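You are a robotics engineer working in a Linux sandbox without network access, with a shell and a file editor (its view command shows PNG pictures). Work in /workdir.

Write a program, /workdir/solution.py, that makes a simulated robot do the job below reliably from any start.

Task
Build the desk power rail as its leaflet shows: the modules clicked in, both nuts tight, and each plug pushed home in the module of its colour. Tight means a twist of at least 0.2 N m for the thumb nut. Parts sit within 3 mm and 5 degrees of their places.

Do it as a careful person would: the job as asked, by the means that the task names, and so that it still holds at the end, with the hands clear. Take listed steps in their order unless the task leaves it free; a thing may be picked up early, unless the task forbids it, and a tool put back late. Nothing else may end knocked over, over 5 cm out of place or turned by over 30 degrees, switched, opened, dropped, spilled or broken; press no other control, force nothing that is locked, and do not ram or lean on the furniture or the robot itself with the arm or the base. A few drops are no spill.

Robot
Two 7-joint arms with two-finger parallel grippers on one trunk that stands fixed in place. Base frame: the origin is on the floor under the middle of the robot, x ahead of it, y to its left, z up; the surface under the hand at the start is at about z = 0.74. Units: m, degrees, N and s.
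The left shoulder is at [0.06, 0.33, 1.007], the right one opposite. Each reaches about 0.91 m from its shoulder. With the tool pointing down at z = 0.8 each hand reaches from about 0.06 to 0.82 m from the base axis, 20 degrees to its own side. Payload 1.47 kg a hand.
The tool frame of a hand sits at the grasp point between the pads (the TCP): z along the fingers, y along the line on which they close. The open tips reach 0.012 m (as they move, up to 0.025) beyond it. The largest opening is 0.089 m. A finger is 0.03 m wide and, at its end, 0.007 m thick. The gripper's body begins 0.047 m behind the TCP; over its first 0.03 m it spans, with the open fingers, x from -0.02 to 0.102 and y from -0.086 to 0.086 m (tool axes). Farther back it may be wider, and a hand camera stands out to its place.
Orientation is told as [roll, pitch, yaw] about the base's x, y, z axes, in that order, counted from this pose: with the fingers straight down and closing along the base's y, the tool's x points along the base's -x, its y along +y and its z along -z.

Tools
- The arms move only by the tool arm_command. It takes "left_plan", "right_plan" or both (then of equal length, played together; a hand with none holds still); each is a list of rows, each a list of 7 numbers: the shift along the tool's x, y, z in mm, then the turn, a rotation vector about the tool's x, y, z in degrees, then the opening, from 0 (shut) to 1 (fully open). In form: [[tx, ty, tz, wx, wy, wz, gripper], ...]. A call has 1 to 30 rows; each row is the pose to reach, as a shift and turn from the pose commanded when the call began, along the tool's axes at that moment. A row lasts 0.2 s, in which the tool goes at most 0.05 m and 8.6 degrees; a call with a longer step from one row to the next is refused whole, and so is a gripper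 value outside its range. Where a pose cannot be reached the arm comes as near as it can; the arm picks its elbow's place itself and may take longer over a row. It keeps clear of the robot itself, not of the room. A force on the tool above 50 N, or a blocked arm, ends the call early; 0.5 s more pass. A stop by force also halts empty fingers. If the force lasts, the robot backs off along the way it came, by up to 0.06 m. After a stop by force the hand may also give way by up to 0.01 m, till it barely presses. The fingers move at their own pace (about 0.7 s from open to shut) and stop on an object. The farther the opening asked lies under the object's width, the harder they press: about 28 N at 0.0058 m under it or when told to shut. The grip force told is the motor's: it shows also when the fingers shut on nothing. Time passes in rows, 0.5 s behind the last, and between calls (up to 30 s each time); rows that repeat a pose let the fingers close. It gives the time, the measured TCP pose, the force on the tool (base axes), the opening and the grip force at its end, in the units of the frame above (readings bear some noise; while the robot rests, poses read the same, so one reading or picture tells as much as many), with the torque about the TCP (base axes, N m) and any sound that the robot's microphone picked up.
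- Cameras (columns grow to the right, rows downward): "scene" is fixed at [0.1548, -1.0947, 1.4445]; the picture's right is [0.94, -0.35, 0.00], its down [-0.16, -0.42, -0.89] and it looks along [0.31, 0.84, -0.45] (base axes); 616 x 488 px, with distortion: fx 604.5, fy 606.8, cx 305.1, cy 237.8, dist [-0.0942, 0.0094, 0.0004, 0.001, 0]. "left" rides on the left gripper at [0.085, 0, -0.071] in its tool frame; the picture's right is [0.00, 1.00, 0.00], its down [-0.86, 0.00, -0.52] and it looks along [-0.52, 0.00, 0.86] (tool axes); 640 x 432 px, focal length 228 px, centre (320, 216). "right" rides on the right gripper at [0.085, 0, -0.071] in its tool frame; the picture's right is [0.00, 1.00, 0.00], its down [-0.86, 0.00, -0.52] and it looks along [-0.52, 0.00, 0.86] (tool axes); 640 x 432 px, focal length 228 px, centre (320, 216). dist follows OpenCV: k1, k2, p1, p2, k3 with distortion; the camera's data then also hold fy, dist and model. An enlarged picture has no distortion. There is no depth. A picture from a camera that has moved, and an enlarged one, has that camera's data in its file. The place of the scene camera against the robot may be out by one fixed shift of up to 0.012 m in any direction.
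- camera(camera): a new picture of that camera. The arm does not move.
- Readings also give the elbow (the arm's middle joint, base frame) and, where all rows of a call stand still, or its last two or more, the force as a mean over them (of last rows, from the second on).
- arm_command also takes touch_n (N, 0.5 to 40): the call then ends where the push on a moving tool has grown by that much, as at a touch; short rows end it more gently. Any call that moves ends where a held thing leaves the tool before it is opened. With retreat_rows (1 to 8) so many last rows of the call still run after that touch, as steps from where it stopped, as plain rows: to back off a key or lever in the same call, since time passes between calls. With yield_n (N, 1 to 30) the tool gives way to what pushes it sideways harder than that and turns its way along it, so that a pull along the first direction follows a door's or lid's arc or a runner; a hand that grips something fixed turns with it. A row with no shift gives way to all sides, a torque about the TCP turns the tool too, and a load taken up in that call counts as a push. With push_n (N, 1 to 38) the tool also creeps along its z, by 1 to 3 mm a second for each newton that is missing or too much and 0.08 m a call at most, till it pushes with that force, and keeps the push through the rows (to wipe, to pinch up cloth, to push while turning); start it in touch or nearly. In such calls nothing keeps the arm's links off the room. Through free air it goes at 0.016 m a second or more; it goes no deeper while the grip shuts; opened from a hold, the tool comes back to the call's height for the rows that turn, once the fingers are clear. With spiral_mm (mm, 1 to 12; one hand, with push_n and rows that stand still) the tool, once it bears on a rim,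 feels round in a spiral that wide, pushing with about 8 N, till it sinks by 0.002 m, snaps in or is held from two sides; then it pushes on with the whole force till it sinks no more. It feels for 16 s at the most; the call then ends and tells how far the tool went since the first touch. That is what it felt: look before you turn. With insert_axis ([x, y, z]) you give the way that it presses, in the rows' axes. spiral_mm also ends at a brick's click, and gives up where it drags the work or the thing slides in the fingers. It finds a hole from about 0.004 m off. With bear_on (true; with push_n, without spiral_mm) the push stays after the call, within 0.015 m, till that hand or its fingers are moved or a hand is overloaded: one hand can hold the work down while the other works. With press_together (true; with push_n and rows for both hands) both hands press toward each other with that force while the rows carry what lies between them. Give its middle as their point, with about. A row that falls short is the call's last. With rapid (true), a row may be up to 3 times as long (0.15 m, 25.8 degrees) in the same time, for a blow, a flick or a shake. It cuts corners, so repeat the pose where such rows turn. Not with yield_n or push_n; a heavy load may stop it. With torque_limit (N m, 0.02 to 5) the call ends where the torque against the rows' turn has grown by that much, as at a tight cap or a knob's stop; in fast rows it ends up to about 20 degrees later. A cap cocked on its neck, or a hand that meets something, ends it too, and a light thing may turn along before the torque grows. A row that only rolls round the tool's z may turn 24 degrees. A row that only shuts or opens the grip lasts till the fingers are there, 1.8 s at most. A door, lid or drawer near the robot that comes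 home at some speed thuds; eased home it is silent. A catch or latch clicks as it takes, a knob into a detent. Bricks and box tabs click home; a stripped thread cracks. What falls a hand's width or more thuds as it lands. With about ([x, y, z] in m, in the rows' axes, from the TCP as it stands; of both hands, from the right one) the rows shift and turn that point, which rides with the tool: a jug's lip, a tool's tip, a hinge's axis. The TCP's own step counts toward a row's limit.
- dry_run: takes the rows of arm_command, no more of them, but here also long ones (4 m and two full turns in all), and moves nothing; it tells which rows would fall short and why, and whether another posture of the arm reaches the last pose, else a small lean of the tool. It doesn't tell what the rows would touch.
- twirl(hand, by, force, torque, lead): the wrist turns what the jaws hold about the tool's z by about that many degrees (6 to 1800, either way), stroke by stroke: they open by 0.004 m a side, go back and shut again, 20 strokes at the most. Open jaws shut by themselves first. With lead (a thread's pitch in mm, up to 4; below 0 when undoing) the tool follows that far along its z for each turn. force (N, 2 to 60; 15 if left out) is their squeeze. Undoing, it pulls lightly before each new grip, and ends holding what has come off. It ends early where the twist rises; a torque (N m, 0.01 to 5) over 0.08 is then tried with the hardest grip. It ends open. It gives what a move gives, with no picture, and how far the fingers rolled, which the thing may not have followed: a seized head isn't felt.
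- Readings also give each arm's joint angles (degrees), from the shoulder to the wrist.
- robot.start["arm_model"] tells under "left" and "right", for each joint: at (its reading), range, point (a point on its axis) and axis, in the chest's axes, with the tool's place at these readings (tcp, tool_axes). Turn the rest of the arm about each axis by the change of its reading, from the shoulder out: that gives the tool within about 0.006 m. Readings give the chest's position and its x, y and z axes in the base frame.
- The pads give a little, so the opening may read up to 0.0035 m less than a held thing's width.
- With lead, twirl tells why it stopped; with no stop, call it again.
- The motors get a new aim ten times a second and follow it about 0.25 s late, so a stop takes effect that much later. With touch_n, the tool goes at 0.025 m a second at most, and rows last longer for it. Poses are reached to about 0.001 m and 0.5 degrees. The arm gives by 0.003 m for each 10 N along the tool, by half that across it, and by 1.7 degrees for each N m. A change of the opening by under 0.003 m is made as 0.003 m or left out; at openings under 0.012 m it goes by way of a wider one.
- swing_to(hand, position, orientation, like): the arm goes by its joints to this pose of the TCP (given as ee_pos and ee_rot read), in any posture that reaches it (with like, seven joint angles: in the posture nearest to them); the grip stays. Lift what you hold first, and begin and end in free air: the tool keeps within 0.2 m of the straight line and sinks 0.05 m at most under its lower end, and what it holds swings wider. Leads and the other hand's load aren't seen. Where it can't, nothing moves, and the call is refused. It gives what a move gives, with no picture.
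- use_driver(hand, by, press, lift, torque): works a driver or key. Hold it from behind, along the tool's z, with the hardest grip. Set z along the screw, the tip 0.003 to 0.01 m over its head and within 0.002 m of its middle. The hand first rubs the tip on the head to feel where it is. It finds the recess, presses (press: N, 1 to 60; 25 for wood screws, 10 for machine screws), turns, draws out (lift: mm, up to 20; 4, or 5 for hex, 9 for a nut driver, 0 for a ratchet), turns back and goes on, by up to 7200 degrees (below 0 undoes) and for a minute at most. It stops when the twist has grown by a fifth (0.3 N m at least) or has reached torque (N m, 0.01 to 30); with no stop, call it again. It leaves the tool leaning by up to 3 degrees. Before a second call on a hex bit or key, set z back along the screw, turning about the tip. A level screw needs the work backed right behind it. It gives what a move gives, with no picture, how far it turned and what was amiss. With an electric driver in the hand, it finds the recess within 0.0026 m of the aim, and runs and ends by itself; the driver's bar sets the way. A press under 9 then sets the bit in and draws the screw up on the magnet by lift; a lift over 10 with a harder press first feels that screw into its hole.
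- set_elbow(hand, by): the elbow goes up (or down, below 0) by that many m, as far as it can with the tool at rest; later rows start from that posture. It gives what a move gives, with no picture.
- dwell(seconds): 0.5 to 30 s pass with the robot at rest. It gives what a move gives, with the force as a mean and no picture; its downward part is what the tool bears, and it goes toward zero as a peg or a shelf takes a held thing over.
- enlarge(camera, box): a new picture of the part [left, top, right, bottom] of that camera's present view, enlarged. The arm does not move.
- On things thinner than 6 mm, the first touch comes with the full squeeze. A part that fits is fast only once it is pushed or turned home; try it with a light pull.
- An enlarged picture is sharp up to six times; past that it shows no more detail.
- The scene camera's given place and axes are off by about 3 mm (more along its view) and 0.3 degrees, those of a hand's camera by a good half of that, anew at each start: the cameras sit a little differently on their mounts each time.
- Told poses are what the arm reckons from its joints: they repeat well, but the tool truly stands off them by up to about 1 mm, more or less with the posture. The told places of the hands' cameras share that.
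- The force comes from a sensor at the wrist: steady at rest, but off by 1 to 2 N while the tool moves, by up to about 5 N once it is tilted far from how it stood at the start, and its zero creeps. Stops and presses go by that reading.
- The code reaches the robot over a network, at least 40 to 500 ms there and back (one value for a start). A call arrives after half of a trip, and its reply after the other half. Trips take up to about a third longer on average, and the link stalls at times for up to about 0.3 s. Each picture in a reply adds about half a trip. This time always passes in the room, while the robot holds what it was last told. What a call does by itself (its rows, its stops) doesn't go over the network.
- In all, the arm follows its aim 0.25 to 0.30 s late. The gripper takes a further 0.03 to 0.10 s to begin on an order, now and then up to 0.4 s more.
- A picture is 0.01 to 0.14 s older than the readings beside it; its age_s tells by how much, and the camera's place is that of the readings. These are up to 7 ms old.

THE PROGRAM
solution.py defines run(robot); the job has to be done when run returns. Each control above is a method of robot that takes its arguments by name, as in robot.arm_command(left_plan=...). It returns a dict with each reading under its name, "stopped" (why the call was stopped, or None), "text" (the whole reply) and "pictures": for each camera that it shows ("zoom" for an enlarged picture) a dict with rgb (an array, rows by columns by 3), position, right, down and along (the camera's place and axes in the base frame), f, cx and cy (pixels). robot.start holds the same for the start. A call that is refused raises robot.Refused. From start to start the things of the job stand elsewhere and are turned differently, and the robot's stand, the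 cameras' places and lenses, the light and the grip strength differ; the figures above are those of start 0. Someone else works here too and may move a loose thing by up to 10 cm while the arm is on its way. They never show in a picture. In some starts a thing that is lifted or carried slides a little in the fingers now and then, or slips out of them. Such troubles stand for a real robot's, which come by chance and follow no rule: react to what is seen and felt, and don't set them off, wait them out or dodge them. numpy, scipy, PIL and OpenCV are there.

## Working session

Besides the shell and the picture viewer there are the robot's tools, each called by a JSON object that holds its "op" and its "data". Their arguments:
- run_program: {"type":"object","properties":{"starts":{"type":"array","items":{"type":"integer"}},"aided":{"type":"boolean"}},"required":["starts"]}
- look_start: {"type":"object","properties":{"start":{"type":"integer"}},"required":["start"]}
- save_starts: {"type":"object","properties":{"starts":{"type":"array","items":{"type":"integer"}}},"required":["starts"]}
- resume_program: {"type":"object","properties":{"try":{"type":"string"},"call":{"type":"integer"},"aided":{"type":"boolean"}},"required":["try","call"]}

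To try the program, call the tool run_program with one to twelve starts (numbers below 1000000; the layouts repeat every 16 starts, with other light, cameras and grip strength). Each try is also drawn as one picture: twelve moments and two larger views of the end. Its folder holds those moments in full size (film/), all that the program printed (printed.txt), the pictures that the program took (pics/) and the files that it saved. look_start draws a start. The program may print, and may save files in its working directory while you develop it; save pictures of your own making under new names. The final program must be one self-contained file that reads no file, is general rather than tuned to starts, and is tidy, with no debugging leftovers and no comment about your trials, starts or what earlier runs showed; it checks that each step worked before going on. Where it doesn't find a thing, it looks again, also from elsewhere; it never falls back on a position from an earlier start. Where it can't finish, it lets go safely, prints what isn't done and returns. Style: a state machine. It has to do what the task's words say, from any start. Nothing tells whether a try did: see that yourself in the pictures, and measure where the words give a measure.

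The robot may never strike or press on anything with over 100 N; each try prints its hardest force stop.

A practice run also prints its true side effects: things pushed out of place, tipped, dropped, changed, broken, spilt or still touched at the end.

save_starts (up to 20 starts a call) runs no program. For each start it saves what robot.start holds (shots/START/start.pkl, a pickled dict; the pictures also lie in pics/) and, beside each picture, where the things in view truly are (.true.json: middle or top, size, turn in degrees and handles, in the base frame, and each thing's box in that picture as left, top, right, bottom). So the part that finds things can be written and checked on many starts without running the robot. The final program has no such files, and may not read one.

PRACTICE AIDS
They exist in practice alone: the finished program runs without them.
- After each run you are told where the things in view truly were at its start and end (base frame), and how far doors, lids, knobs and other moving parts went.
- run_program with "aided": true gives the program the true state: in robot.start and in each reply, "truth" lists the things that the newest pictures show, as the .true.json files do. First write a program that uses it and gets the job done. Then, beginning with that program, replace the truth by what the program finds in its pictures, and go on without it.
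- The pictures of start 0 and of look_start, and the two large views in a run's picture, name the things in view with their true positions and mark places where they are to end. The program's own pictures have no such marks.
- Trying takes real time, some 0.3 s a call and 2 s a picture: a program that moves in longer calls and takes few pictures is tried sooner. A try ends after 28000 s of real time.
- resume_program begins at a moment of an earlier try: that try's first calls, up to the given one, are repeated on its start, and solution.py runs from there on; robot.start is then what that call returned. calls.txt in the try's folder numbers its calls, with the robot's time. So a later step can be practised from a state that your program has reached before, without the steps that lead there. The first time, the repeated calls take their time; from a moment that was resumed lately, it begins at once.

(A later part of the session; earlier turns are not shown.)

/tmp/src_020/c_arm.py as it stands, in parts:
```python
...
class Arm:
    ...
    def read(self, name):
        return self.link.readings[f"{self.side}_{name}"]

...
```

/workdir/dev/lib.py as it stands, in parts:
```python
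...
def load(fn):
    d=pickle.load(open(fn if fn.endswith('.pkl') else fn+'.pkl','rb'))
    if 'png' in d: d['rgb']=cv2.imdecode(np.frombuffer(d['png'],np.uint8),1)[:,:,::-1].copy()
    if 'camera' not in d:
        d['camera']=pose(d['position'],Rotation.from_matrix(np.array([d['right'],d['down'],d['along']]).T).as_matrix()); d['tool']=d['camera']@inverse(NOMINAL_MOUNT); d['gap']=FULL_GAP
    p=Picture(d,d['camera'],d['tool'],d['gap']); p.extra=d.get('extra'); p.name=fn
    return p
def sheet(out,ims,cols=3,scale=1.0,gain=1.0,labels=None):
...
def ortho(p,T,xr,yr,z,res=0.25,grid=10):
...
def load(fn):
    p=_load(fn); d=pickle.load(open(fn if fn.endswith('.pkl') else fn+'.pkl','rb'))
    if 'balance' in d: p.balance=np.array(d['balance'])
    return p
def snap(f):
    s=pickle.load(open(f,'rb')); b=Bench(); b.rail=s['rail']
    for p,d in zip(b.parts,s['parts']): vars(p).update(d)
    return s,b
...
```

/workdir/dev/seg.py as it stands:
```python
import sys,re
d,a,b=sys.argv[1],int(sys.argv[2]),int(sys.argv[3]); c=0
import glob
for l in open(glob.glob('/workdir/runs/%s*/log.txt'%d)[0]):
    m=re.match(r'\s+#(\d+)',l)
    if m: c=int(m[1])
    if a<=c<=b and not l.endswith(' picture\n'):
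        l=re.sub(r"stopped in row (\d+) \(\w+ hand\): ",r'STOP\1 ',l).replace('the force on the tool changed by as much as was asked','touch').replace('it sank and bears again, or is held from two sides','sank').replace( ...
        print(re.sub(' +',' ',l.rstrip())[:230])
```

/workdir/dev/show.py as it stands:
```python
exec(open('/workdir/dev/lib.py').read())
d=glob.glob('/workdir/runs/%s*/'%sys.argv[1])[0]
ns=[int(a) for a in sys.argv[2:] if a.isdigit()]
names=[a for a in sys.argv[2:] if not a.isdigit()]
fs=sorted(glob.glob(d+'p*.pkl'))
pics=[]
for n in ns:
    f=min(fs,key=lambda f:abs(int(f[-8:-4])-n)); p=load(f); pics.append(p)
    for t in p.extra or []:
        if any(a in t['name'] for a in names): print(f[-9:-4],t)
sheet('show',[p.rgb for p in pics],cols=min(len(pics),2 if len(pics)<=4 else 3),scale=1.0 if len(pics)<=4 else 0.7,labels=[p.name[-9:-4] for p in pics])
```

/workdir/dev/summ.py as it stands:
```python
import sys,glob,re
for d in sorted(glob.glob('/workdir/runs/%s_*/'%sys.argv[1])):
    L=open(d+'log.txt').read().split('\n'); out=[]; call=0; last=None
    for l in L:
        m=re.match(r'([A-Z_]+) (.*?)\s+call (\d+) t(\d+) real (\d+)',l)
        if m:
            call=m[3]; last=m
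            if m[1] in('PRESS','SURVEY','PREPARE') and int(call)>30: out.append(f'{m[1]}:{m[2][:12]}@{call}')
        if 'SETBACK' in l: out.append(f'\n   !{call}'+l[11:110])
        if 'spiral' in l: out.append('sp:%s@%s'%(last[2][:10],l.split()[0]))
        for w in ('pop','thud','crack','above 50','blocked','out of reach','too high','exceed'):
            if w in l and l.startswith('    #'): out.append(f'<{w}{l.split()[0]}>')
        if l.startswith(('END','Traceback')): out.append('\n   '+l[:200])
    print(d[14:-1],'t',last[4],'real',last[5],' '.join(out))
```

{"op": "run_program", "data": {"starts": [53,61,48,60,128,130,178], "aided": true}}

```text
start 53: the program ran to its end; ended at 2322 s after 975 calls; force stops 0; side effects: none; picture: runs/021_start53/film.png
truly, at the start (base frame, m): end block middle [0.725, -0.024, 0.769], turned -3.0 degrees; end block middle [0.699, 0.086, 0.769], turned 159.0 degrees; rail fascia middle [0.625, 0.115, 0.763], turned -90.0 degrees; switch module middle [0.491, 0.378, 0.774], turned 31.0 degrees; white socket module middle [0.609, 0.385, 0.772], turned -7.0 degrees; white socket module middle [0.487, 0.535, 0.763], turned -99.0 degrees; red socket module middle [0.695, 0.473, 0.772], turned -137.0 degrees; blank module middle [0.51, -0.195, 0.772], turned -90.0 degrees; usb module middle [0.701, -0.292, 0.761], turned -90.0 degrees; phone module middle [0.584, -0.228, 0.769], turned -146.0 degrees; network module middle [0.432, -0.17, 0.76], turned -177.0 degrees; audio module middle [0.651, -0.147, 0.769], turned -144.0 degrees; video module middle [0.504, -0.156, 0.769], turned 104.0 degrees; thumb nut middle [0.739, -0.167, 0.765], turned 8.0 degrees; thumb nut middle [0.734, -0.215,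 0.765], turned 24.0 degrees; red charger middle [0.71, 0.415, 0.787], turned -90.0 degrees
truly, at the end (base frame, m): end block middle [0.53, 0.295, 0.774], turned 90.0 degrees; rail fascia middle [0.529, 0.115, 0.782], turned -90.0 degrees; switch module middle [0.53, 0.252, 0.779], turned -90.0 degrees; white socket module middle [0.53, 0.16, 0.777], turned 90.0 degrees; white socket module middle [0.53, 0.206, 0.777], turned -90.0 degrees; red socket module middle [0.53, 0.114, 0.777], turned -90.0 degrees; blank module middle [0.53, 0.08, 0.777], turned 90.0 degrees; usb module middle [0.53, 0.057, 0.777], turned -90.0 degrees; phone module middle [0.53, 0.034, 0.777], turned -90.0 degrees; network module middle [0.529, 0.011, 0.777], turned -90.0 degrees; audio module middle [0.529, -0.012, 0.777], turned -90.0 degrees; video module middle [0.529, -0.035, 0.777], turned -90.0 degrees; thumb nut middle [0.53, 0.296, 0.795], turned 122.0 degrees; thumb nut middle [0.529, -0.066, 0.795], turned 142.0 degrees; red charger middle [0.53, 0.114, 0.8], turned -90.0 degrees; orange usb stick middle [0.529, 0.057, 0.8], turned 90.0 degrees
The power rail is built.

start 61: the program ran to its end; ended at 1945 s after 891 calls; force stops 0; side effects: none; picture: runs/021_start61/film.png
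truly, at the start (base frame, m): end block middle [0.712, -0.03, 0.769], turned -153.0 degrees; end block middle [0.732, -0.109, 0.769], turned -8.0 degrees; rail fascia middle [0.625, -0.035, 0.763], turned -90.0 degrees; switch module middle [0.433, 0.272, 0.765], turned 170.0 degrees; white socket module middle [0.735, 0.348, 0.772], turned 76.0 degrees; white socket module middle [0.578, 0.205, 0.772], turned -87.0 degrees; red socket module middle [0.456, 0.145, 0.772], turned -9.0 degrees; blank module middle [0.757, -0.37, 0.769], turned -16.0 degrees; usb module middle [0.738, -0.444, 0.761], turned -86.0 degrees; phone module middle [0.586, -0.408, 0.769], turned -69.0 degrees; network module middle [0.461, -0.315, 0.769], turned 160.0 degrees; audio module middle [0.64, -0.32, 0.769], turned 125.0 degrees; video module middle [0.51, -0.447, 0.751], turned 93.0 degrees; thumb nut middle [0.662, -0.418, 0.765], turned -66.0 degrees; thumb nut middle [0.757, -0.195, 0.765], turned -11.0 degrees; red charger middle [0.71, 0.265, 0.787], turned -90.0 degrees
truly, at the end (base frame, m): end block middle [0.531, 0.146, 0.774], turned 90.0 degrees; end block middle [0.53, -0.215, 0.774], turned 90.0 degrees; rail fascia middle [0.278, 0.018, 0.745], turned -90.0 degrees; switch module middle [0.531, 0.103, 0.779], turned 90.0 degrees; white socket module middle [0.531, 0.057, 0.778], turned 90.0 degrees; white socket module middle [0.53, 0.011, 0.778], turned 90.0 degrees; red socket module middle [0.53, -0.035, 0.777], turned -90.0 degrees; blank module middle [0.53, -0.069, 0.777], turned -90.0 degrees; usb module middle [0.53, -0.091, 0.777], turned -90.0 degrees; phone module middle [0.53, -0.116, 0.778], turned -90.0 degrees; network module middle [0.53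, -0.139, 0.778], turned -90.0 degrees; audio module middle [0.53, -0.162, 0.778], turned -90.0 degrees; video module middle [0.53, -0.184, 0.777], turned -90.0 degrees; thumb nut middle [0.662, -0.418, 0.765], turned -66.0 degrees; thumb nut middle [0.757, -0.195, 0.765], turned -11.0 degrees; red charger middle [0.71, 0.265, 0.787], turned -90.0 degrees
Not done (could not take up the leaflet's next step: the fascia is not to be seen): fascia, first thumb nut, second thumb nut, red charger, usb stick, network tester, video stick.

start 48: the program ran to its end; ended at 3748 s after 1556 calls; force stops 0; side effects: none; picture: runs/021_start48/film.png
truly, at the start (base frame, m): end block middle [0.526, -0.182, 0.769], turned 132.0 degrees; end block middle [0.743, -0.161, 0.769], turned 17.0 degrees; rail fascia middle [0.625, 0.065, 0.763], turned -90.0 degrees; switch module middle [0.688, 0.444, 0.774], turned 78.0 degrees; white socket module middle [0.605, 0.445, 0.772], turned 3.0 degrees; white socket module middle [0.705, 0.105, 0.772], turned -58.0 degrees; red socket module middle [0.462, 0.286, 0.772], turned -161.0 degrees; blank module middle [0.693, -0.339, 0.763], turned -90.0 degrees; usb module middle [0.43, -0.219, 0.759], turned -172.0 degrees; phone module middle [0.596, -0.378, 0.751], turned -3.0 degrees; network module middle [0.746, -0.322, 0.769], turned -105.0 degrees; audio module middle [0.592, -0.247, 0.769], turned 88.0 degrees; video module middle [0.522, -0.285, 0.769], turned 66.0 degrees; thumb nut middle [0.681, -0.211, 0.765], turned 28.0 degrees; thumb nut middle [0.755, -0.257, 0.765], turned 51.0 degrees; red charger middle [0.71, 0.365, 0.787], turned -90.0 degrees
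truly, at the end (base frame, m): end block middle [0.529, -0.117, 0.774], turned 90.0 degrees; rail fascia middle [0.529, 0.063, 0.782], turned -90.0 degrees; switch module middle [0.529, 0.202, 0.779], turned -90.0 degrees; white socket module middle [0.529, 0.157, 0.777], turned -90.0 degrees; white socket module middle [0.529, 0.11, 0.777], turned 90.0 degrees; red socket module middle [0.529, 0.065, 0.777], turned -90.0 degrees; blank module middle [0.529, 0.031, 0.777], turned -90.0 degrees; usb module middle [0.529, 0.007, 0.777], turned -90.0 degrees; phone module middle [0.529, -0.016, 0.777], turned -90.0 degrees; network module middle [0.529, -0.039, 0.777], turned -90.0 degrees; audio module middle [0.529, -0.062, 0.777], turned -90.0 degrees; video module middle [0.529, -0.085, 0.777], turned -90.0 degrees; thumb nut middle [0.529, 0.246, 0.795], turned 146.0 degrees; thumb nut middle [0.529, -0.116, 0.795], turned -126.0 degrees; red charger middle [0.529, 0.065, 0.8], turned -90.0 degrees; orange usb stick middle [0.529, 0.007, 0.8], turned -90.0 degrees
The power rail is built.

start 60: the program ran to its end; ended at 3579 s after 1299 calls; force stops 1, the hardest at 57 N; side effects: none; picture: runs/021_start60/film.png
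truly, at the start (base frame, m): end block middle [0.727, -0.116, 0.769], turned 44.0 degrees; end block middle [0.75, 0.006, 0.769], turned -89.0 degrees; rail fascia middle [0.625, 0.015, 0.763], turned -90.0 degrees; switch module middle [0.437, 0.308, 0.767], turned 120.0 degrees; white socket module middle [0.54, 0.275, 0.772], turned 12.0 degrees; white socket module middle [0.578, 0.361, 0.772], turned -107.0 degrees; red socket module middle [0.685, 0.382, 0.772], turned -22.0 degrees; blank module middle [0.474, -0.408, 0.754], turned -106.0 degrees; usb module middle [0.767, -0.32, 0.769], turned -2.0 degrees; phone module middle [0.639, -0.371, 0.769], turned -91.0 degrees; network module middle [0.475, -0.244, 0.769], turned -168.0 degrees; audio module middle [0.652, -0.245, 0.769], turned 17.0 degrees; video module middle [0.563, -0.344, 0.769], turned -139.0 degrees; thumb nut middle [0.589, -0.25, 0.765], turned -100.0 degrees; thumb nut middle [0.769, -0.385, 0.752], turned -12.0 degrees; red charger middle [0.71, 0.315, 0.787], turned -90.0 degrees
truly, at the end (base frame, m): end block middle [0.424, -0.13, 0.779], turned 54.0 degrees; end block middle [0.64, 0.161, 0.792], turned 54.0 degrees; rail fascia middle [0.531, 0.015, 0.794], turned -127.0 degrees; switch module middle [0.614, 0.127, 0.795], turned -126.0 degrees; white socket module middle [0.559, 0.052, 0.79], turned 53.0 degrees; white socket module middle [0.587, 0.089, 0.792], turned 54.0 degrees; red socket module middle [0.532, 0.016, 0.789], turned -127.0 degrees; blank module middle [0.511, -0.012, 0.788], turned -127.0 degrees; usb module middle [0.498, -0.031, 0.787], turned -127.0 degrees; phone module middle [0.484, -0.049, 0.786], turned -127.0 degrees; network module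 middle [0.471, -0.067, 0.785], turned -127.0 degrees; audio module middle [0.457, -0.086, 0.784], turned -127.0 degrees; video module middle [0.443, -0.105, 0.783], turned -127.0 degrees; thumb nut middle [0.639, 0.161, 0.813], turned -50.0 degrees; thumb nut middle [0.423, -0.13, 0.801], turned 49.0 degrees; red charger middle [0.531, 0.016, 0.812], turned -127.0 degrees
Not done (could not take the part: the network tester has moved): network tester, video stick.

start 128: the program ran to its end; ended at 2385 s after 978 calls; force stops 0; side effects: none; picture: runs/021_start128/film.png
truly, at the start (base frame, m): end block middle [0.526, -0.182, 0.769], turned 132.0 degrees; end block middle [0.743, -0.161, 0.769], turned 17.0 degrees; rail fascia middle [0.625, 0.065, 0.763], turned -90.0 degrees; switch module middle [0.688, 0.444, 0.774], turned 78.0 degrees; white socket module middle [0.605, 0.445, 0.772], turned 3.0 degrees; white socket module middle [0.705, 0.105, 0.772], turned -58.0 degrees; red socket module middle [0.462, 0.286, 0.772], turned -161.0 degrees; blank module middle [0.693, -0.338, 0.763], turned -90.0 degrees; usb module middle [0.43, -0.219, 0.759], turned -172.0 degrees; phone module middle [0.596, -0.378, 0.751], turned -3.0 degrees; network module middle [0.746, -0.322, 0.769], turned -105.0 degrees; audio module middle [0.593, -0.247, 0.769], turned 88.0 degrees; video module middle [0.522, -0.285, 0.769], turned 66.0 degrees; thumb nut middle [0.681, -0.211, 0.765], turned 28.0 degrees; thumb nut middle [0.755, -0.257, 0.765], turned 51.0 degrees; red charger middle [0.71, 0.365, 0.787], turned -90.0 degrees
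truly, at the end (base frame, m): end block middle [0.531, -0.117, 0.774], turned -90.0 degrees; end block middle [0.53, 0.245, 0.774], turned 90.0 degrees; rail fascia middle [0.53, 0.066, 0.782], turned -90.0 degrees; switch module middle [0.53, 0.202, 0.779], turned 90.0 degrees; white socket module middle [0.53, 0.156, 0.777], turned 90.0 degrees; white socket module middle [0.53, 0.11, 0.777], turned 90.0 degrees; red socket module middle [0.53, 0.064, 0.777], turned -90.0 degrees; blank module middle [0.53, 0.03, 0.777], turned 90.0 degrees; usb module middle [0.53, 0.007, 0.777], turned -90.0 degrees; phone module middle [0.53, -0.016, 0.777], turned -90.0 degrees; network module middle [0.53, -0.039, 0.777], turned -90.0 degrees; audio module middle [0.53, -0.062, 0.777], turned -90.0 degrees; video module middle [0.53, -0.085, 0.777], turned -90.0 degrees; thumb nut middle [0.53, 0.246, 0.795], turned 145.0 degrees; thumb nut middle [0.53, -0.116, 0.795], turned -39.0 degrees; red charger middle [0.53, 0.064, 0.8], turned -90.0 degrees
Not done (could not choose a grasp and where the part goes: there is no room to grasp the network tester): network tester, video stick.

start 130: the program ran to its end; ended at 2377 s after 1048 calls; force stops 0; side effects: none; picture: runs/021_start130/film.png
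truly, at the start (base frame, m): end block middle [0.743, 0.013, 0.769], turned -54.0 degrees; end block middle [0.733, -0.198, 0.769], turned -120.0 degrees; rail fascia middle [0.625, 0.015, 0.763], turned -90.0 degrees; switch module middle [0.486, 0.293, 0.774], turned -159.0 degrees; white socket module middle [0.522, 0.401, 0.772], turned 127.0 degrees; white socket module middle [0.606, 0.275, 0.772], turned 104.0 degrees; red socket module middle [0.437, 0.07, 0.764], turned 7.0 degrees; blank module middle [0.46, -0.391, 0.751], turned 77.0 degrees; usb module middle [0.6, -0.372, 0.769], turned -68.0 degrees; phone module middle [0.649, -0.242, 0.769], turned 174.0 degrees; network module middle [0.518, -0.437, 0.751], turned 21.0 degrees; audio module middle [0.681, 0.06, 0.769], turned 172.0 degrees; video module middle [0.554, -0.317, 0.769], turned -114.0 degrees; thumb nut middle [0.415, -0.273, 0.747], turned -44.0 degrees; thumb nut middle [0.735, -0.368, 0.765], turned 76.0 degrees; red charger middle [0.71, 0.315, 0.787], turned -90.0 degrees
truly, at the end (base frame, m): end block middle [0.53, -0.166, 0.774], turned -91.0 degrees; rail fascia middle [0.531, 0.014, 0.782], turned -90.0 degrees; switch module middle [0.531, 0.152, 0.779], turned 90.0 degrees; white socket module middle [0.531, 0.106, 0.777], turned -90.0 degrees; white socket module middle [0.531, 0.06, 0.777], turned -90.0 degrees; red socket module middle [0.531, 0.014, 0.777], turned -90.0 degrees; blank module middle [0.53, -0.02, 0.777], turned -90.0 degrees; usb module middle [0.53, -0.043, 0.777], turned -90.0 degrees; phone module middle [0.53, -0.066, 0.777], turned -90.0 degrees; network module middle [0.53, -0.089, 0.777], turned -90.0 degrees; audio module middle [0.53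, -0.112, 0.777], turned -90.0 degrees; video module middle [0.53, -0.135, 0.777], turned -90.0 degrees; thumb nut middle [0.531, 0.196, 0.795], turned -95.0 degrees; thumb nut middle [0.53, -0.166, 0.795], turned -166.0 degrees; red charger middle [0.531, 0.014, 0.8], turned -90.0 degrees; orange usb stick middle [0.531, -0.043, 0.8], turned -90.0 degrees
The power rail is built.

start 178: the program ran to its end; ended at 2422 s after 1011 calls; force stops 0; side effects: none; picture: runs/021_start178/film.png
truly, at the start (base frame, m): end block middle [0.743, 0.013, 0.769], turned -54.0 degrees; end block middle [0.733, -0.198, 0.769], turned -120.0 degrees; rail fascia middle [0.625, 0.015, 0.763], turned -90.0 degrees; switch module middle [0.486, 0.293, 0.774], turned -159.0 degrees; white socket module middle [0.522, 0.401, 0.772], turned 127.0 degrees; white socket module middle [0.606, 0.275, 0.772], turned 104.0 degrees; red socket module middle [0.437, 0.07, 0.764], turned 7.0 degrees; blank module middle [0.46, -0.391, 0.751], turned 77.0 degrees; usb module middle [0.6, -0.372, 0.769], turned -68.0 degrees; phone module middle [0.649, -0.242, 0.769], turned 174.0 degrees; network module middle [0.518, -0.437, 0.751], turned 21.0 degrees; audio module middle [0.681, 0.06, 0.769], turned 172.0 degrees; video module middle [0.554, -0.317, 0.769], turned -114.0 degrees; thumb nut middle [0.415, -0.273, 0.747], turned -44.0 degrees; thumb nut middle [0.735, -0.368, 0.765], turned 76.0 degrees; red charger middle [0.71, 0.315, 0.787], turned -90.0 degrees
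truly, at the end (base frame, m): end block middle [0.529, 0.196, 0.774], turned -90.0 degrees; end block middle [0.529, -0.167, 0.774], turned 90.0 degrees; rail fascia middle [0.529, 0.013, 0.782], turned -90.0 degrees; switch module middle [0.529, 0.152, 0.779], turned 90.0 degrees; white socket module middle [0.529, 0.106, 0.777], turned -90.0 degrees; white socket module middle [0.529, 0.06, 0.777], turned -90.0 degrees; red socket module middle [0.529, 0.014, 0.777], turned -90.0 degrees; blank module middle [0.529, -0.021, 0.777], turned 90.0 degrees; usb module middle [0.529, -0.043, 0.777], turned -90.0 degrees; phone module middle [0.529, -0.067, 0.777], turned -90.0 degrees; network module middle [0.529, -0.089, 0.777], turned -90.0 degrees; audio module middle [0.529, -0.113, 0.777], turned -90.0 degrees; video module middle [0.529, -0.135, 0.777], turned -90.0 degrees; thumb nut middle [0.529, 0.195, 0.795], turned -171.0 degrees; thumb nut middle [0.529, -0.167, 0.795], turned -164.0 degrees; red charger middle [0.53, 0.014, 0.8], turned -90.0 degrees
The power rail is built.
```

```bash
cd /workdir; python3 dev/summ.py 021 | cut -c1-260
```

```text
021_start128 t 2381 real 2769 
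   !42 PICK switch module the switch module has moved 
   !50 PICK switch module the fingers met something SURVEY:switch modul@55 
   !81 PICK switch module the fingers met something SURVEY:switch modul@86 
   !112 PICK switch module the fingers met something SURVEY:switch modul@117 
   !627 ALIGN fascia INJECTED DROP SURVEY:fascia@639 
   !835 ALIGN usb stick INJECTED DROP SURVEY:usb stick@851 
   !901 ALIGN network tester INJECTED DROP SURVEY:network test@912 
   !936 PLAN network tester there is no room to grasp the network tester 
   !941 PLAN network tester there is no room to grasp the network tester 
   !946 PLAN network tester there is no room to grasp the network tester 
   !951 PLAN network tester there is no room to grasp the network tester 
   !956 PLAN network tester there is no room to grasp the network tester 
   !961 PLAN network tester there is no room to grasp the network tester 
   !966 PLAN network tester there is no room to grasp the network tester 
   !971 PLAN network tester there is no room to grasp the network tester 
   !976 PLAN network tester there is no room to grasp the network tester 
   END could not choose a grasp and where the part goes: there is no room to grasp the network tester ['network tester', 'video stick']
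021_start130 t 2372 real 2899 PRESS:second white@127 
   !487 ALIGN video module the part slipped from the fingers SURVEY:video module@489 PRESS:video module@560 
   !641 ALIGN fascia INJECTED DROP SURVEY:fascia@700 
   !845 ALIGN red charger INJECTED DROP SURVEY:red charger@856 <thud#948> 
   !940 ALIGN network tester INJECTED DROP SURVEY:network test@951 
   END could not line the part up over its seat: injected []
021_start178 t 2417 real 3048 
   !367 LOCATE audio module swing_to was refused: it found no way there; nothing moved PRESS:video module@495 
   !573 ALIGN fascia INJECTED DROP SURVEY:fascia@585 
   !792 ALIGN red charger INJECTED DROP SURVEY:red charger@803 
   !906 ALIGN network tester INJECTED DROP SURVEY:network test@922 
   END could not line the part up over its seat: injected []
021_start48 t 3742 real 5428 
   !179 PICK blank module the blank module has moved 
   !185 LOCATE blank module the blank module is not where it was seen SURVEY:blank module@192 
   !557 ALIGN fascia INJECTED DROP SURVEY:fascia@569 
   !604 ALIGN fascia the part slipped from the fingers 
   !626 PICK fascia the fingers missed the fascia SURVEY:fascia@635 
   !777 INSERT fascia the fascia does not go in 
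   !901 INSERT fascia the fascia does not go in 
   !1017 INSERT fascia the fascia does not go in 
   !1133 INSERT fascia the fascia does not go in 
   !1224 SET_DOWN first thumb nut the part slipped from the fingers SURVEY:first thumb @1226 
   !1364 ALIGN usb stick INJECTED DROP SURVEY:usb stick@1375 
   !1409 INSERT usb stick the usb stick is not held as it seemed to be 
   !1493 ALIGN video stick INJECTED DROP SURVEY:video stick@1504 
   END could not line the part up over its seat: injected []
021_start53 t 2316 real 2858 
   !188 PICK blank module the blank module has moved 
   !194 LOCATE blank module the blank module is not where it was seen SURVEY:blank module@200 
   !564 ALIGN fascia INJECTED DROP SURVEY:fascia@576 <thud#800> 
   !792 ALIGN usb stick INJECTED DROP SURVEY:usb stick@803 
   !902 ALIGN video stick INJECTED DROP SURVEY:video stick@918 
   END could not line the part up over its seat: injected []
021_start60 t 3574 real 4191 
   !106 ALIGN second white socket module the part slipped from the fingers SURVEY:second white@108 
   !292 LOCATE usb module the usb module is not where it was seen SURVEY:usb module@302 PRESS:phone module@416 
   !595 LOCATE first end block the first end block is not where it was seen SURVEY:first end bl@604 
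   !725 PICK first thumb nut the part slipped from the fingers SURVEY:first thumb @732 
   !900 ALIGN usb stick INJECTED DROP SURVEY:usb stick@911 
   !990 ALIGN network tester INJECTED DROP SURVEY:network test@1006 
   !1032 PICK network tester the fingers met something SURVEY:network test@1039 
   !1068 SET_DOWN network tester the part slipped from the fingers SURVEY:network test@1070 
   !1106 ALIGN network tester the part or its seat is not to be made out 
   !1166 ALIGN network tester the part slipped from the fingers <thud#1171> SURVEY:network test@1176 
   !1198 PICK network tester the fingers met something SURVEY:network test@1203 
   !1227 PICK network tester the fingers met something SURVEY:network test@1232 
   !1255 PICK network tester the fingers met something SURVEY:network test@1260 
   !1285 PICK network tester stopped in row 2 (right hand): the force on the tool passed its limit at 57 N  
   !1295 PICK network tester the network tester has moved 
   END could not take the part: the network tester has moved ['network tester', 'video stick']
021_start61 t 1930 real 2027 
   !199 PICK blank module the blank module has moved 
   !205 LOCATE blank module the blank module is not where it was seen SURVEY:blank module@211 
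   !306 ALIGN usb module the part slipped from the fingers SURVEY:usb module@308 
   !615 ALIGN fascia INJECTED DROP 
   !650 PICK fascia the fingers missed the fascia SURVEY:fascia@657 
   !696 LOCATE fascia the fascia is not where it was seen SURVEY:fascia@708 
   !725 CHOOSE fascia the fascia is not to be seen SURVEY:fascia@725 
   !742 LOCATE fascia the fascia is not where it was seen SURVEY:fascia@753 
   !773 LOCATE fascia the fascia is not where it was seen SURVEY:fascia@783 
   !800 LOCATE fascia the fascia is not where it was seen SURVEY:fascia@810 
   !830 LOCATE fascia the fascia is not where it was seen SURVEY:fascia@840 
   !863 LOCATE fascia the fascia is not where it was seen SURVEY:fascia@873 
   !890 CHOOSE fascia the fascia is not to be seen 
   END could not take up the leaflet's next step: the fascia is not to be seen ['fascia', 'first thumb nut', 'second thumb nut', 'red charger', 'usb stick', 'network tester', 'video stick']
```

```bash
cd /workdir && python3 dev/seg.py 021_start128 0 160 | grep -v "^ #" | cut -c1-200; python3 dev/seg.py 021_start128 42 56 | grep "^ #" | cut -c1-160
```

```text
PREPARE call 0 t0 real 0
 calibrate True [ 1.2 -1. -2. ] r[-0. 0. 0.]
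 calibrate True [ 1.3 -1.4 -1.4] r[-0. -0. -0.]
FIND_RAIL call 9 t19 real 16
 find_rail 0.42 [530.8 65. 759.1] r[ -0. -0. -90.]
 fit find_rail 0.55 moved [-0.2 0.1 -1.7] 0.1 deg
 rail [530.6 65.1 757.4] r[ -0. -0. -90.2]
SURVEY call 20 t40 real 33
 examine switch module 0.61 [688. 443.5 773.1] tilt 0
 examine switch module 0.00 [461.4 286.4 770.6] tilt 176
 examine switch module 0.10 [767.6 589.8 776.4] tilt 59
 examine switch module 0.09 [ 778.6 -221. 783.8] tilt 62
 examine second white socket module 0.51 [704.3 104.6 771.6] tilt 0
 examine second white socket module 0.25 [ 692.1 -340. 768.6] tilt 88
 examine second white socket module 0.55 [604.7 444.3 771.5] tilt 0
 examine second white socket module 0.14 [719.9 511.7 760.5] tilt 155
 examine red socket module 0.49 [461.9 285. 771.5] tilt 0
 examine red socket module 0.25 [691.2 451. 768.7] tilt 93
 examine blank module 0.32 [708.8 107.7 776.5] tilt 90
 examine blank module 0.56 [ 694. -338.3 761.5] tilt 78
 examine blank module 0.46 [593.3 443.6 771.4] tilt 0
 examine blank module 0.18 [711.7 512.2 758.6] tilt 73
 examine usb module 0.48 [ 429.7 -218.7 758.1] tilt 90
 examine phone module 0.60 [ 596.4 -377.6 750.5] tilt 90
 examine phone module 0.15 [ 679. -208. 779.5] tilt 90
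 examine phone module 0.30 [ 752. -257.1 788.2] tilt 60
 examine network module 0.53 [ 746.3 -321.8 768.5] tilt 90
 examine audio module 0.50 [ 592.8 -246.5 768.6] tilt 90
 examine video module 0.45 [ 522.7 -284.8 768.5] tilt 90
 examine second end block 0.59 [ 526.4 -181.8 768.6] tilt 0
 examine second end block 0.66 [ 743.3 -160.6 768.5] tilt 0
 examine second end block 0.02 [695.2 98.8 769.8] tilt 90
 examine second thumb nut 0.15 [ 607.7 -369.2 754.4] tilt 77
 examine second thumb nut 0.65 [ 755.4 -256.7 765. ] tilt 0
 examine second thumb nut 0.68 [ 681.3 -210.6 765. ] tilt 0
 survey [('switch mod',[688,444,773]),('first whit',[605,444,771]),('second whi',[704,105,772]),('red socket',[462,285,771]),('blank modu',[694,-338,761]),('usb module',[430,-219,758]),('phone modu',[
CHOOSE call 37 t72 real 159
LOCATE switch module call 37 t72 real 159
 examine switch module 0.51 [687.8 444. 773.4] tilt 0
 located [687.8 444. 773.4] tilt 0 head 78 False
PLAN switch module call 42 t113 real 186
 move switch module left final w45 lean 0>0 goal [531. 203.1 762.3] r[ -0. -0. -90.2]
PICK switch module call 42 t113 real 187
 pose_under_hand 0.13 moved [-2.5 3.4 -0. ]
 !!SETBACK PICK switch module the switch module has moved
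RECOVER switch module call 44 t121 real 193
CHOOSE switch module call 45 t124 real 194
LOCATE switch module call 45 t124 real 194
 examine switch module 0.49 [670.2 419.4 773.6] tilt 0
 examine first white socket module 0.61 [595.2 451.2 759.1] tilt 160
 located [670.2 419.4 773.6] tilt 0 head 77 False
PLAN switch module call 50 t132 real 204
 move switch module left final w45 lean 0>0 goal [531. 203.1 762.3] r[ -0. -0. -90.2]
PICK switch module call 50 t132 real 205
 pose_under_hand 0.70 moved [-0.1 -0.8 -0.1]
 !!SETBACK PICK switch module the fingers met something
RECOVER switch module call 54 t144 real 214
SURVEY switch module call 55 t146 real 216
 examine first white socket module 0.52 [604.9 444.6 771.2] tilt 1
 examine first white socket module 0.12 [715. 513.9 766.2] tilt 88
 examine first white socket module 0.17 [448.5 519.5 776.6] tilt 110
 examine first white socket module 0.11 [707.7 563.8 765.9] tilt 90
 examine first white socket module 0.57 [604.7 444.6 771.4] tilt 0
 examine first white socket module 0.57 [604.7 444.6 771.4] tilt 0
 examine first white socket module 0.52 [604.9 444.6 771.2] tilt 1
 survey [('switch mod',[670,419,773]),('first whit',[605,445,771]),('second whi',[704,105,772]),('red socket',[462,285,771]),('blank modu',[694,-338,761]),('usb module',[430,-219,758]),('phone modu',[
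CHOOSE switch module call 76 t187 real 254
LOCATE switch module call 76 t187 real 254
 examine switch module 0.55 [670. 419.5 773. ] tilt 0
 examine first white socket module 0.56 [602.8 446.2 767.3] tilt 173
 located [670. 419.5 773. ] tilt 0 head 77 False
PLAN switch module call 81 t206 real 270
 move switch module left final w45 lean 0>0 goal [531. 203.1 762.3] r[ -0. -0. -90.2]
PICK switch module call 81 t206 real 271
 pose_under_hand 0.71 moved [-0.1 -0.7 0.1]
 !!SETBACK PICK switch module the fingers met something
RECOVER switch module call 85 t219 real 281
SURVEY switch module call 86 t221 real 283
 examine first white socket module 0.56 [605. 444.6 771.5] tilt 0
 examine first white socket module 0.05 [453. 505.3 775.3] tilt 97
 examine first white socket module 0.18 [710.8 513. 770.5] tilt 79
 examine first white socket module 0.15 [708. 563.1 783.1] tilt 72
 examine first white socket module 0.56 [605. 444.6 771.5] tilt 0
 examine first white socket module 0.56 [605. 444.6 771.5] tilt 0
 examine first white socket module 0.56 [605. 444.6 771.5] tilt 0
 survey [('switch mod',[670,419,773]),('first whit',[605,445,771]),('second whi',[704,105,772]),('red socket',[462,285,771]),('blank modu',[694,-338,761]),('usb module',[430,-219,758]),('phone modu',[
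CHOOSE switch module call 104 t253 real 315
LOCATE switch module call 104 t253 real 315
 examine switch module 0.54 [670.1 419.7 773.3] tilt 0
 examine first white socket module 0.63 [602.5 447.3 763.2] tilt 172
 located [670.1 419.7 773.3] tilt 0 head 77 False
PLAN switch module call 112 t280 real 335
 move switch module left final w45 lean 0>0 goal [531. 203.1 762.3] r[ -0. -0. -90.2]
PICK switch module call 112 t280 real 336
 pose_under_hand 0.68 moved [-0.2 -0.9 0.1]
 !!SETBACK PICK switch module the fingers met something
RECOVER switch module call 116 t293 real 346
SURVEY switch module call 117 t295 real 348
 survey [('switch mod',[670,419,773]),('first whit',[602,447,763]),('second whi',[704,105,772]),('red socket',[462,285,771]),('blank modu',[694,-338,761]),('usb module',[430,-219,758]),('phone modu',[
CHOOSE switch module call 138 t332 real 378
LOCATE switch module call 138 t332 real 378
 examine switch module 0.50 [670.1 419.8 773.3] tilt 0
 examine first white socket module 0.54 [605.4 445. 771.5] tilt 0
 located [670.1 419.8 773.3] tilt 0 head -103 False
PLAN switch module call 143 t345 real 390
 move switch module left final w45 lean 0>0 goal [531. 203.1 762.3] r[ -0. -0. -90.2]
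PICK switch module call 143 t345 real 390
 pose_under_hand 0.63 moved [ 0.4 -0.3 0. ]
 drops {np.str_('network tester'),'fascia',np.str_('usb stick')}
ALIGN switch module call 149 t361 real 404
 held_pose 0.69 shift(tool) [-0.1 -0. 0.6] r[-0. 0.1 0. ]
 sight_rail 0.74 off [-0.4 0.2 -0.3] r[0. 0. 0.1]
 held_pose 0.67 shift(tool) [-0.2 -0. 0.2] r[-0. -0. 0.]
 sight_rail 0.71 off [-0.5 0.1 -0.2] r[0. 0. 0.1]
INSERT switch module call 154 t370 real 417
 height_over_seat 31.9
 height_over_seat 6.1
 #43 t121 l arm15 [687.7 445.6 840.9] [0.2,0.0,-102.6] F [-0.1,0.3,0.3] gap 58.8 J [-3,40,-10,81,8,59,63]
 #45 t124 l arm6 [687.9 445.3 886.1] [0.2,0.0,-102.6] F [-0.1,0.5,0.0] gap 58.8 J [-3,38,-11,78,7,65,63]
 #46 t128 l arm15 [624.2 524.4 882.5] [-0.2,15.0,179.8] F [-0.5,0.4,0.2] gap 58.8 J [-23,20,3,110,7,36,-25]
 #47 t129 l arm1 [624.2 524.4 882.5] [-0.2,15.0,179.9] F [-0.2,0.4,0.2] gap 88.7 J [-23,20,3,110,7,36,-25]
 #49 t132 l arm9 [624.7 364.1 882.2] [-0.2,15.0,179.9] F [-0.1,0.4,0.1] gap 88.7 J [-8,15,5,118,-1,32,-3]
 #51 t140 l arm15 [671.4 421.5 839.5] [0.1,0.0,-102.9] F [-0.3,0.0,0.3] gap 58.8 J [-2,36,-8,88,6,56,65]
 #53 t142 l arm4 [670.8 420.6 820.2] [-0.1,0.5,-103.0] F [-0.3,0.4,0.2] gap 58.8 J [-2,38,-8,89,5,54,66]
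 #54 t144 l arm6 {T: 5} [670.4 420.7 799.2] [-0.2,0.5,-103.0] F [-0.6,0.6,1.5] gap 59.2 J [-2,40,-8,90,6,51,65] ['STOP6 touch']
 #55 t146 l arm6 [670.6 420.4 844.1] [-0.1,0.5,-103.0] F [-0.3,0.4,0.3] gap 58.8 J [-2,36,-8,88,5,57,66]
 #56 t150 l arm15 [ 595.7 61.5 1007.8] [-0.2,14.8,-90.2] F [-0.7,0.2,0.1] gap 58.8 J [36,34,-6,64,-9,90,120]
```

```bash
cd /workdir && python3 dev/seg.py 021_start128 81 86 | grep "^ #" | cut -c1-160;  python3 dev/seg.py 021_start128 112 117 | grep "^ #" | cut -c1-160; python3 dev/seg.py 021_start128 143 150 | grep "^ #" | cut -c1-160; python3 dev/show.py 021_start128 48 50 52 145 switch
```

```text
 #82 t215 l arm15 [669.4 417.5 839.9] [0.0,0.0,-102.9] F [-0.8,0.5,0.4] gap 58.8 J [20,42,-37,88,27,60,53]
 #84 t217 l arm4 [669.8 417.1 820. ] [0.1,0.0,-103.0] F [-0.3,0.3,0.4] gap 58.8 J [19,43,-36,88,28,58,52]
 #85 t219 l arm6 {T: 5} [670.6 417.2 799.3] [-0.1,0.0,-103.0] F [-0.4,0.5,1.7] gap 59.2 J [18,45,-35,88,29,56,52] ['STOP6 touch']
 #86 t221 l arm6 [669.6 416.7 844. ] [0.1,0.0,-103.0] F [-0.9,0.5,0.2] gap 58.8 J [19,41,-36,88,27,60,53]
 #113 t288 l arm15 [670.1 420.3 839.8] [0.0,0.1,-102.5] F [-0.2,0.2,-0.1] gap 58.8 J [4,37,-16,88,11,56,63]
 #115 t290 l arm4 [669.7 418.5 819.9] [0.1,0.1,-103.1] F [-0.3,0.4,0.1] gap 58.8 J [4,38,-15,89,11,54,62]
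 #116 t293 l arm6 {T: 5} [670.5 418.3 799.4] [0.0,0.1,-103.0] F [0.2,0.6,0.8] gap 58.8 J [3,40,-15,90,12,52,62] ['STOP6 touch']
 #117 t295 l arm6 [669.7 418. 844.4] [0.1,0.1,-103.1] F [-0.4,0.4,0.2] gap 58.8 J [4,36,-16,88,11,57,62]
 #144 t353 l arm18 [672.3 429.6 840.2] [0.0,-0.2,77.1] F [-0.3,0.1,0.2] gap 58.8 J [3,37,-16,87,11,57,-119]
 #146 t355 l arm4 [672.6 429.9 819.7] [-0.2,0.3,77.2] F [-0.5,-0.1,0.4] gap 58.8 J [3,39,-15,88,12,55,-119]
 #147 t357 l arm6 {T: 5} [672.9 429.3 794.7] [-0.2,0.3,77.2] F [-0.7,0.1,0.4] gap 58.8 J [2,41,-15,88,13,52,-120]
 #148 t359 l arm1 [673.1 429.2 795.1] [-0.2,0.3,77.2] F [-0.5,0.1,0.4] gap 44.9 J [2,41,-15,88,13,52,-120]
 #149 t361 l arm5 [672.6 429.7 817.2] [-0.2,0.2,77.2] F [-0.7,0.0,-0.2] gap 44.9 J [2,39,-15,88,12,54,-119]
 #150 t366 l arm24 [530.7 213.5 847.1] [0.0,-0.1,90.0] F [-0.6,0.1,0.1] gap 44.9 J [27,12,-14,123,4,45,-79]
p0048 {'name': 'switch module', 'centre': [0.67, 0.42, 0.774], 'size': [0.045, 0.045, 0.032], 'yaw': 77.0, 'tilt': 0, 'foot_top_z': [0.758, 0.79]}
p0050 {'name': 'switch module', 'centre': [0.67, 0.42, 0.774], 'size': [0.045, 0.045, 0.032], 'yaw': 77.0, 'tilt': 0, 'foot_top_z': [0.758, 0.79]}
p0052 {'name': 'switch module', 'centre': [0.67, 0.42, 0.774], 'size': [0.045, 0.045, 0.032], 'yaw': 77.0, 'tilt': 0, 'foot_top_z': [0.758, 0.79]}
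p0145 {'name': 'switch module', 'centre': [0.67, 0.42, 0.774], 'size': [0.045, 0.045, 0.032], 'yaw': 77.0, 'tilt': 0, 'foot_top_z': [0.758, 0.79]}
```

View /workdir/view/show.png

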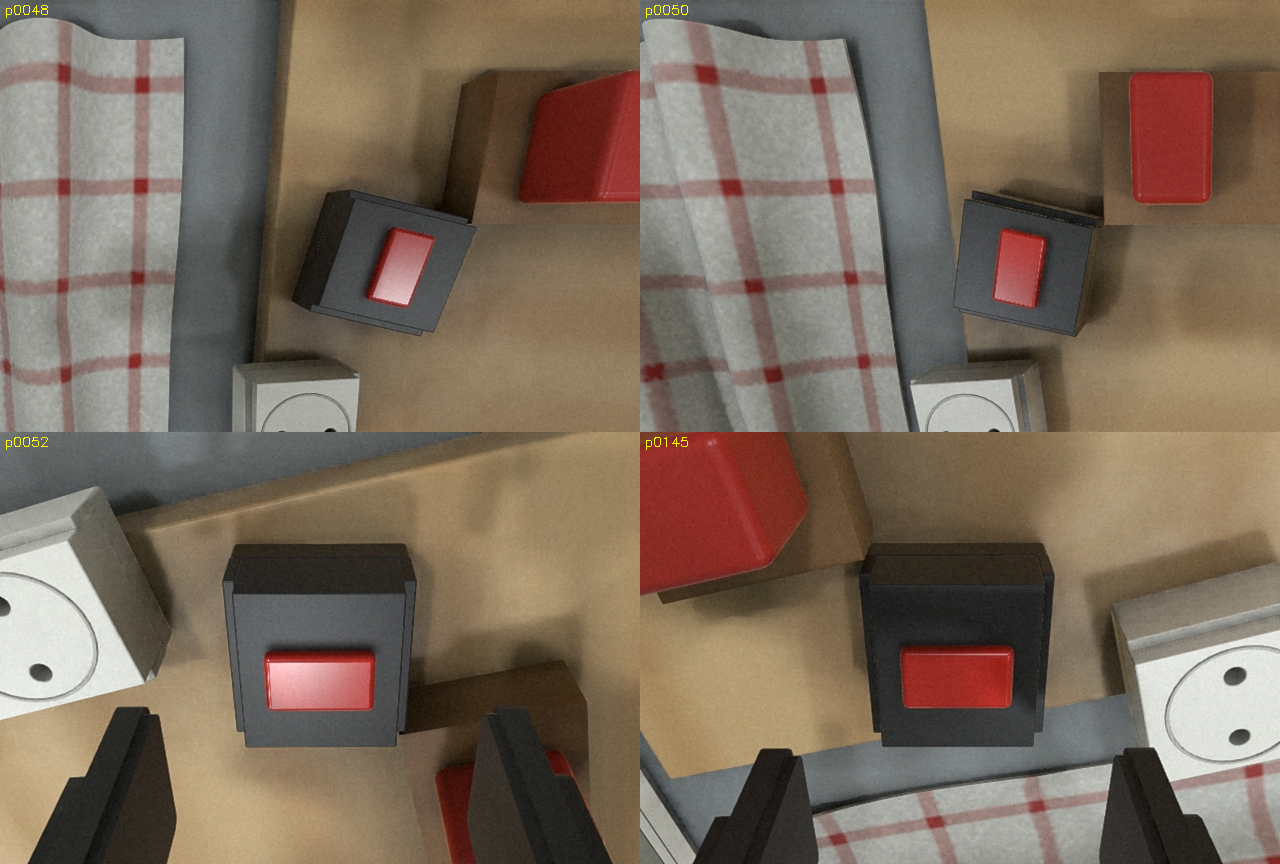

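```bash
cd /workdir && cat > dev/t66.py <<'E'
exec(open('/workdir/dev/lib.py').read())
ims=[]
for r,ns,sn in (('021_start128',(48,50),'s0050_PLAN'),('020_start48',(888,890),'s0890_PLAN')):
    s,b=snap(f'/workdir/runs/{r}/{sn}.pkl')
    for n in ns:
        p=load(f'/workdir/runs/{r}/p{n:04d}')
        im=ortho(p,b.rail,(-400,-80),(140,220),20,res=0.25); 
        cv2.rectangle(im,(int((-325+400)*4),int((220-205)*4)),(int((-110+400)*4),int((220-155)*4)),(0,255,0),1)
        ims.append(im)
sheet('show',ims,cols=1,gain=1.3,scale=0.9)
E
python3 dev/t66.py
```

```text
(no output)
```

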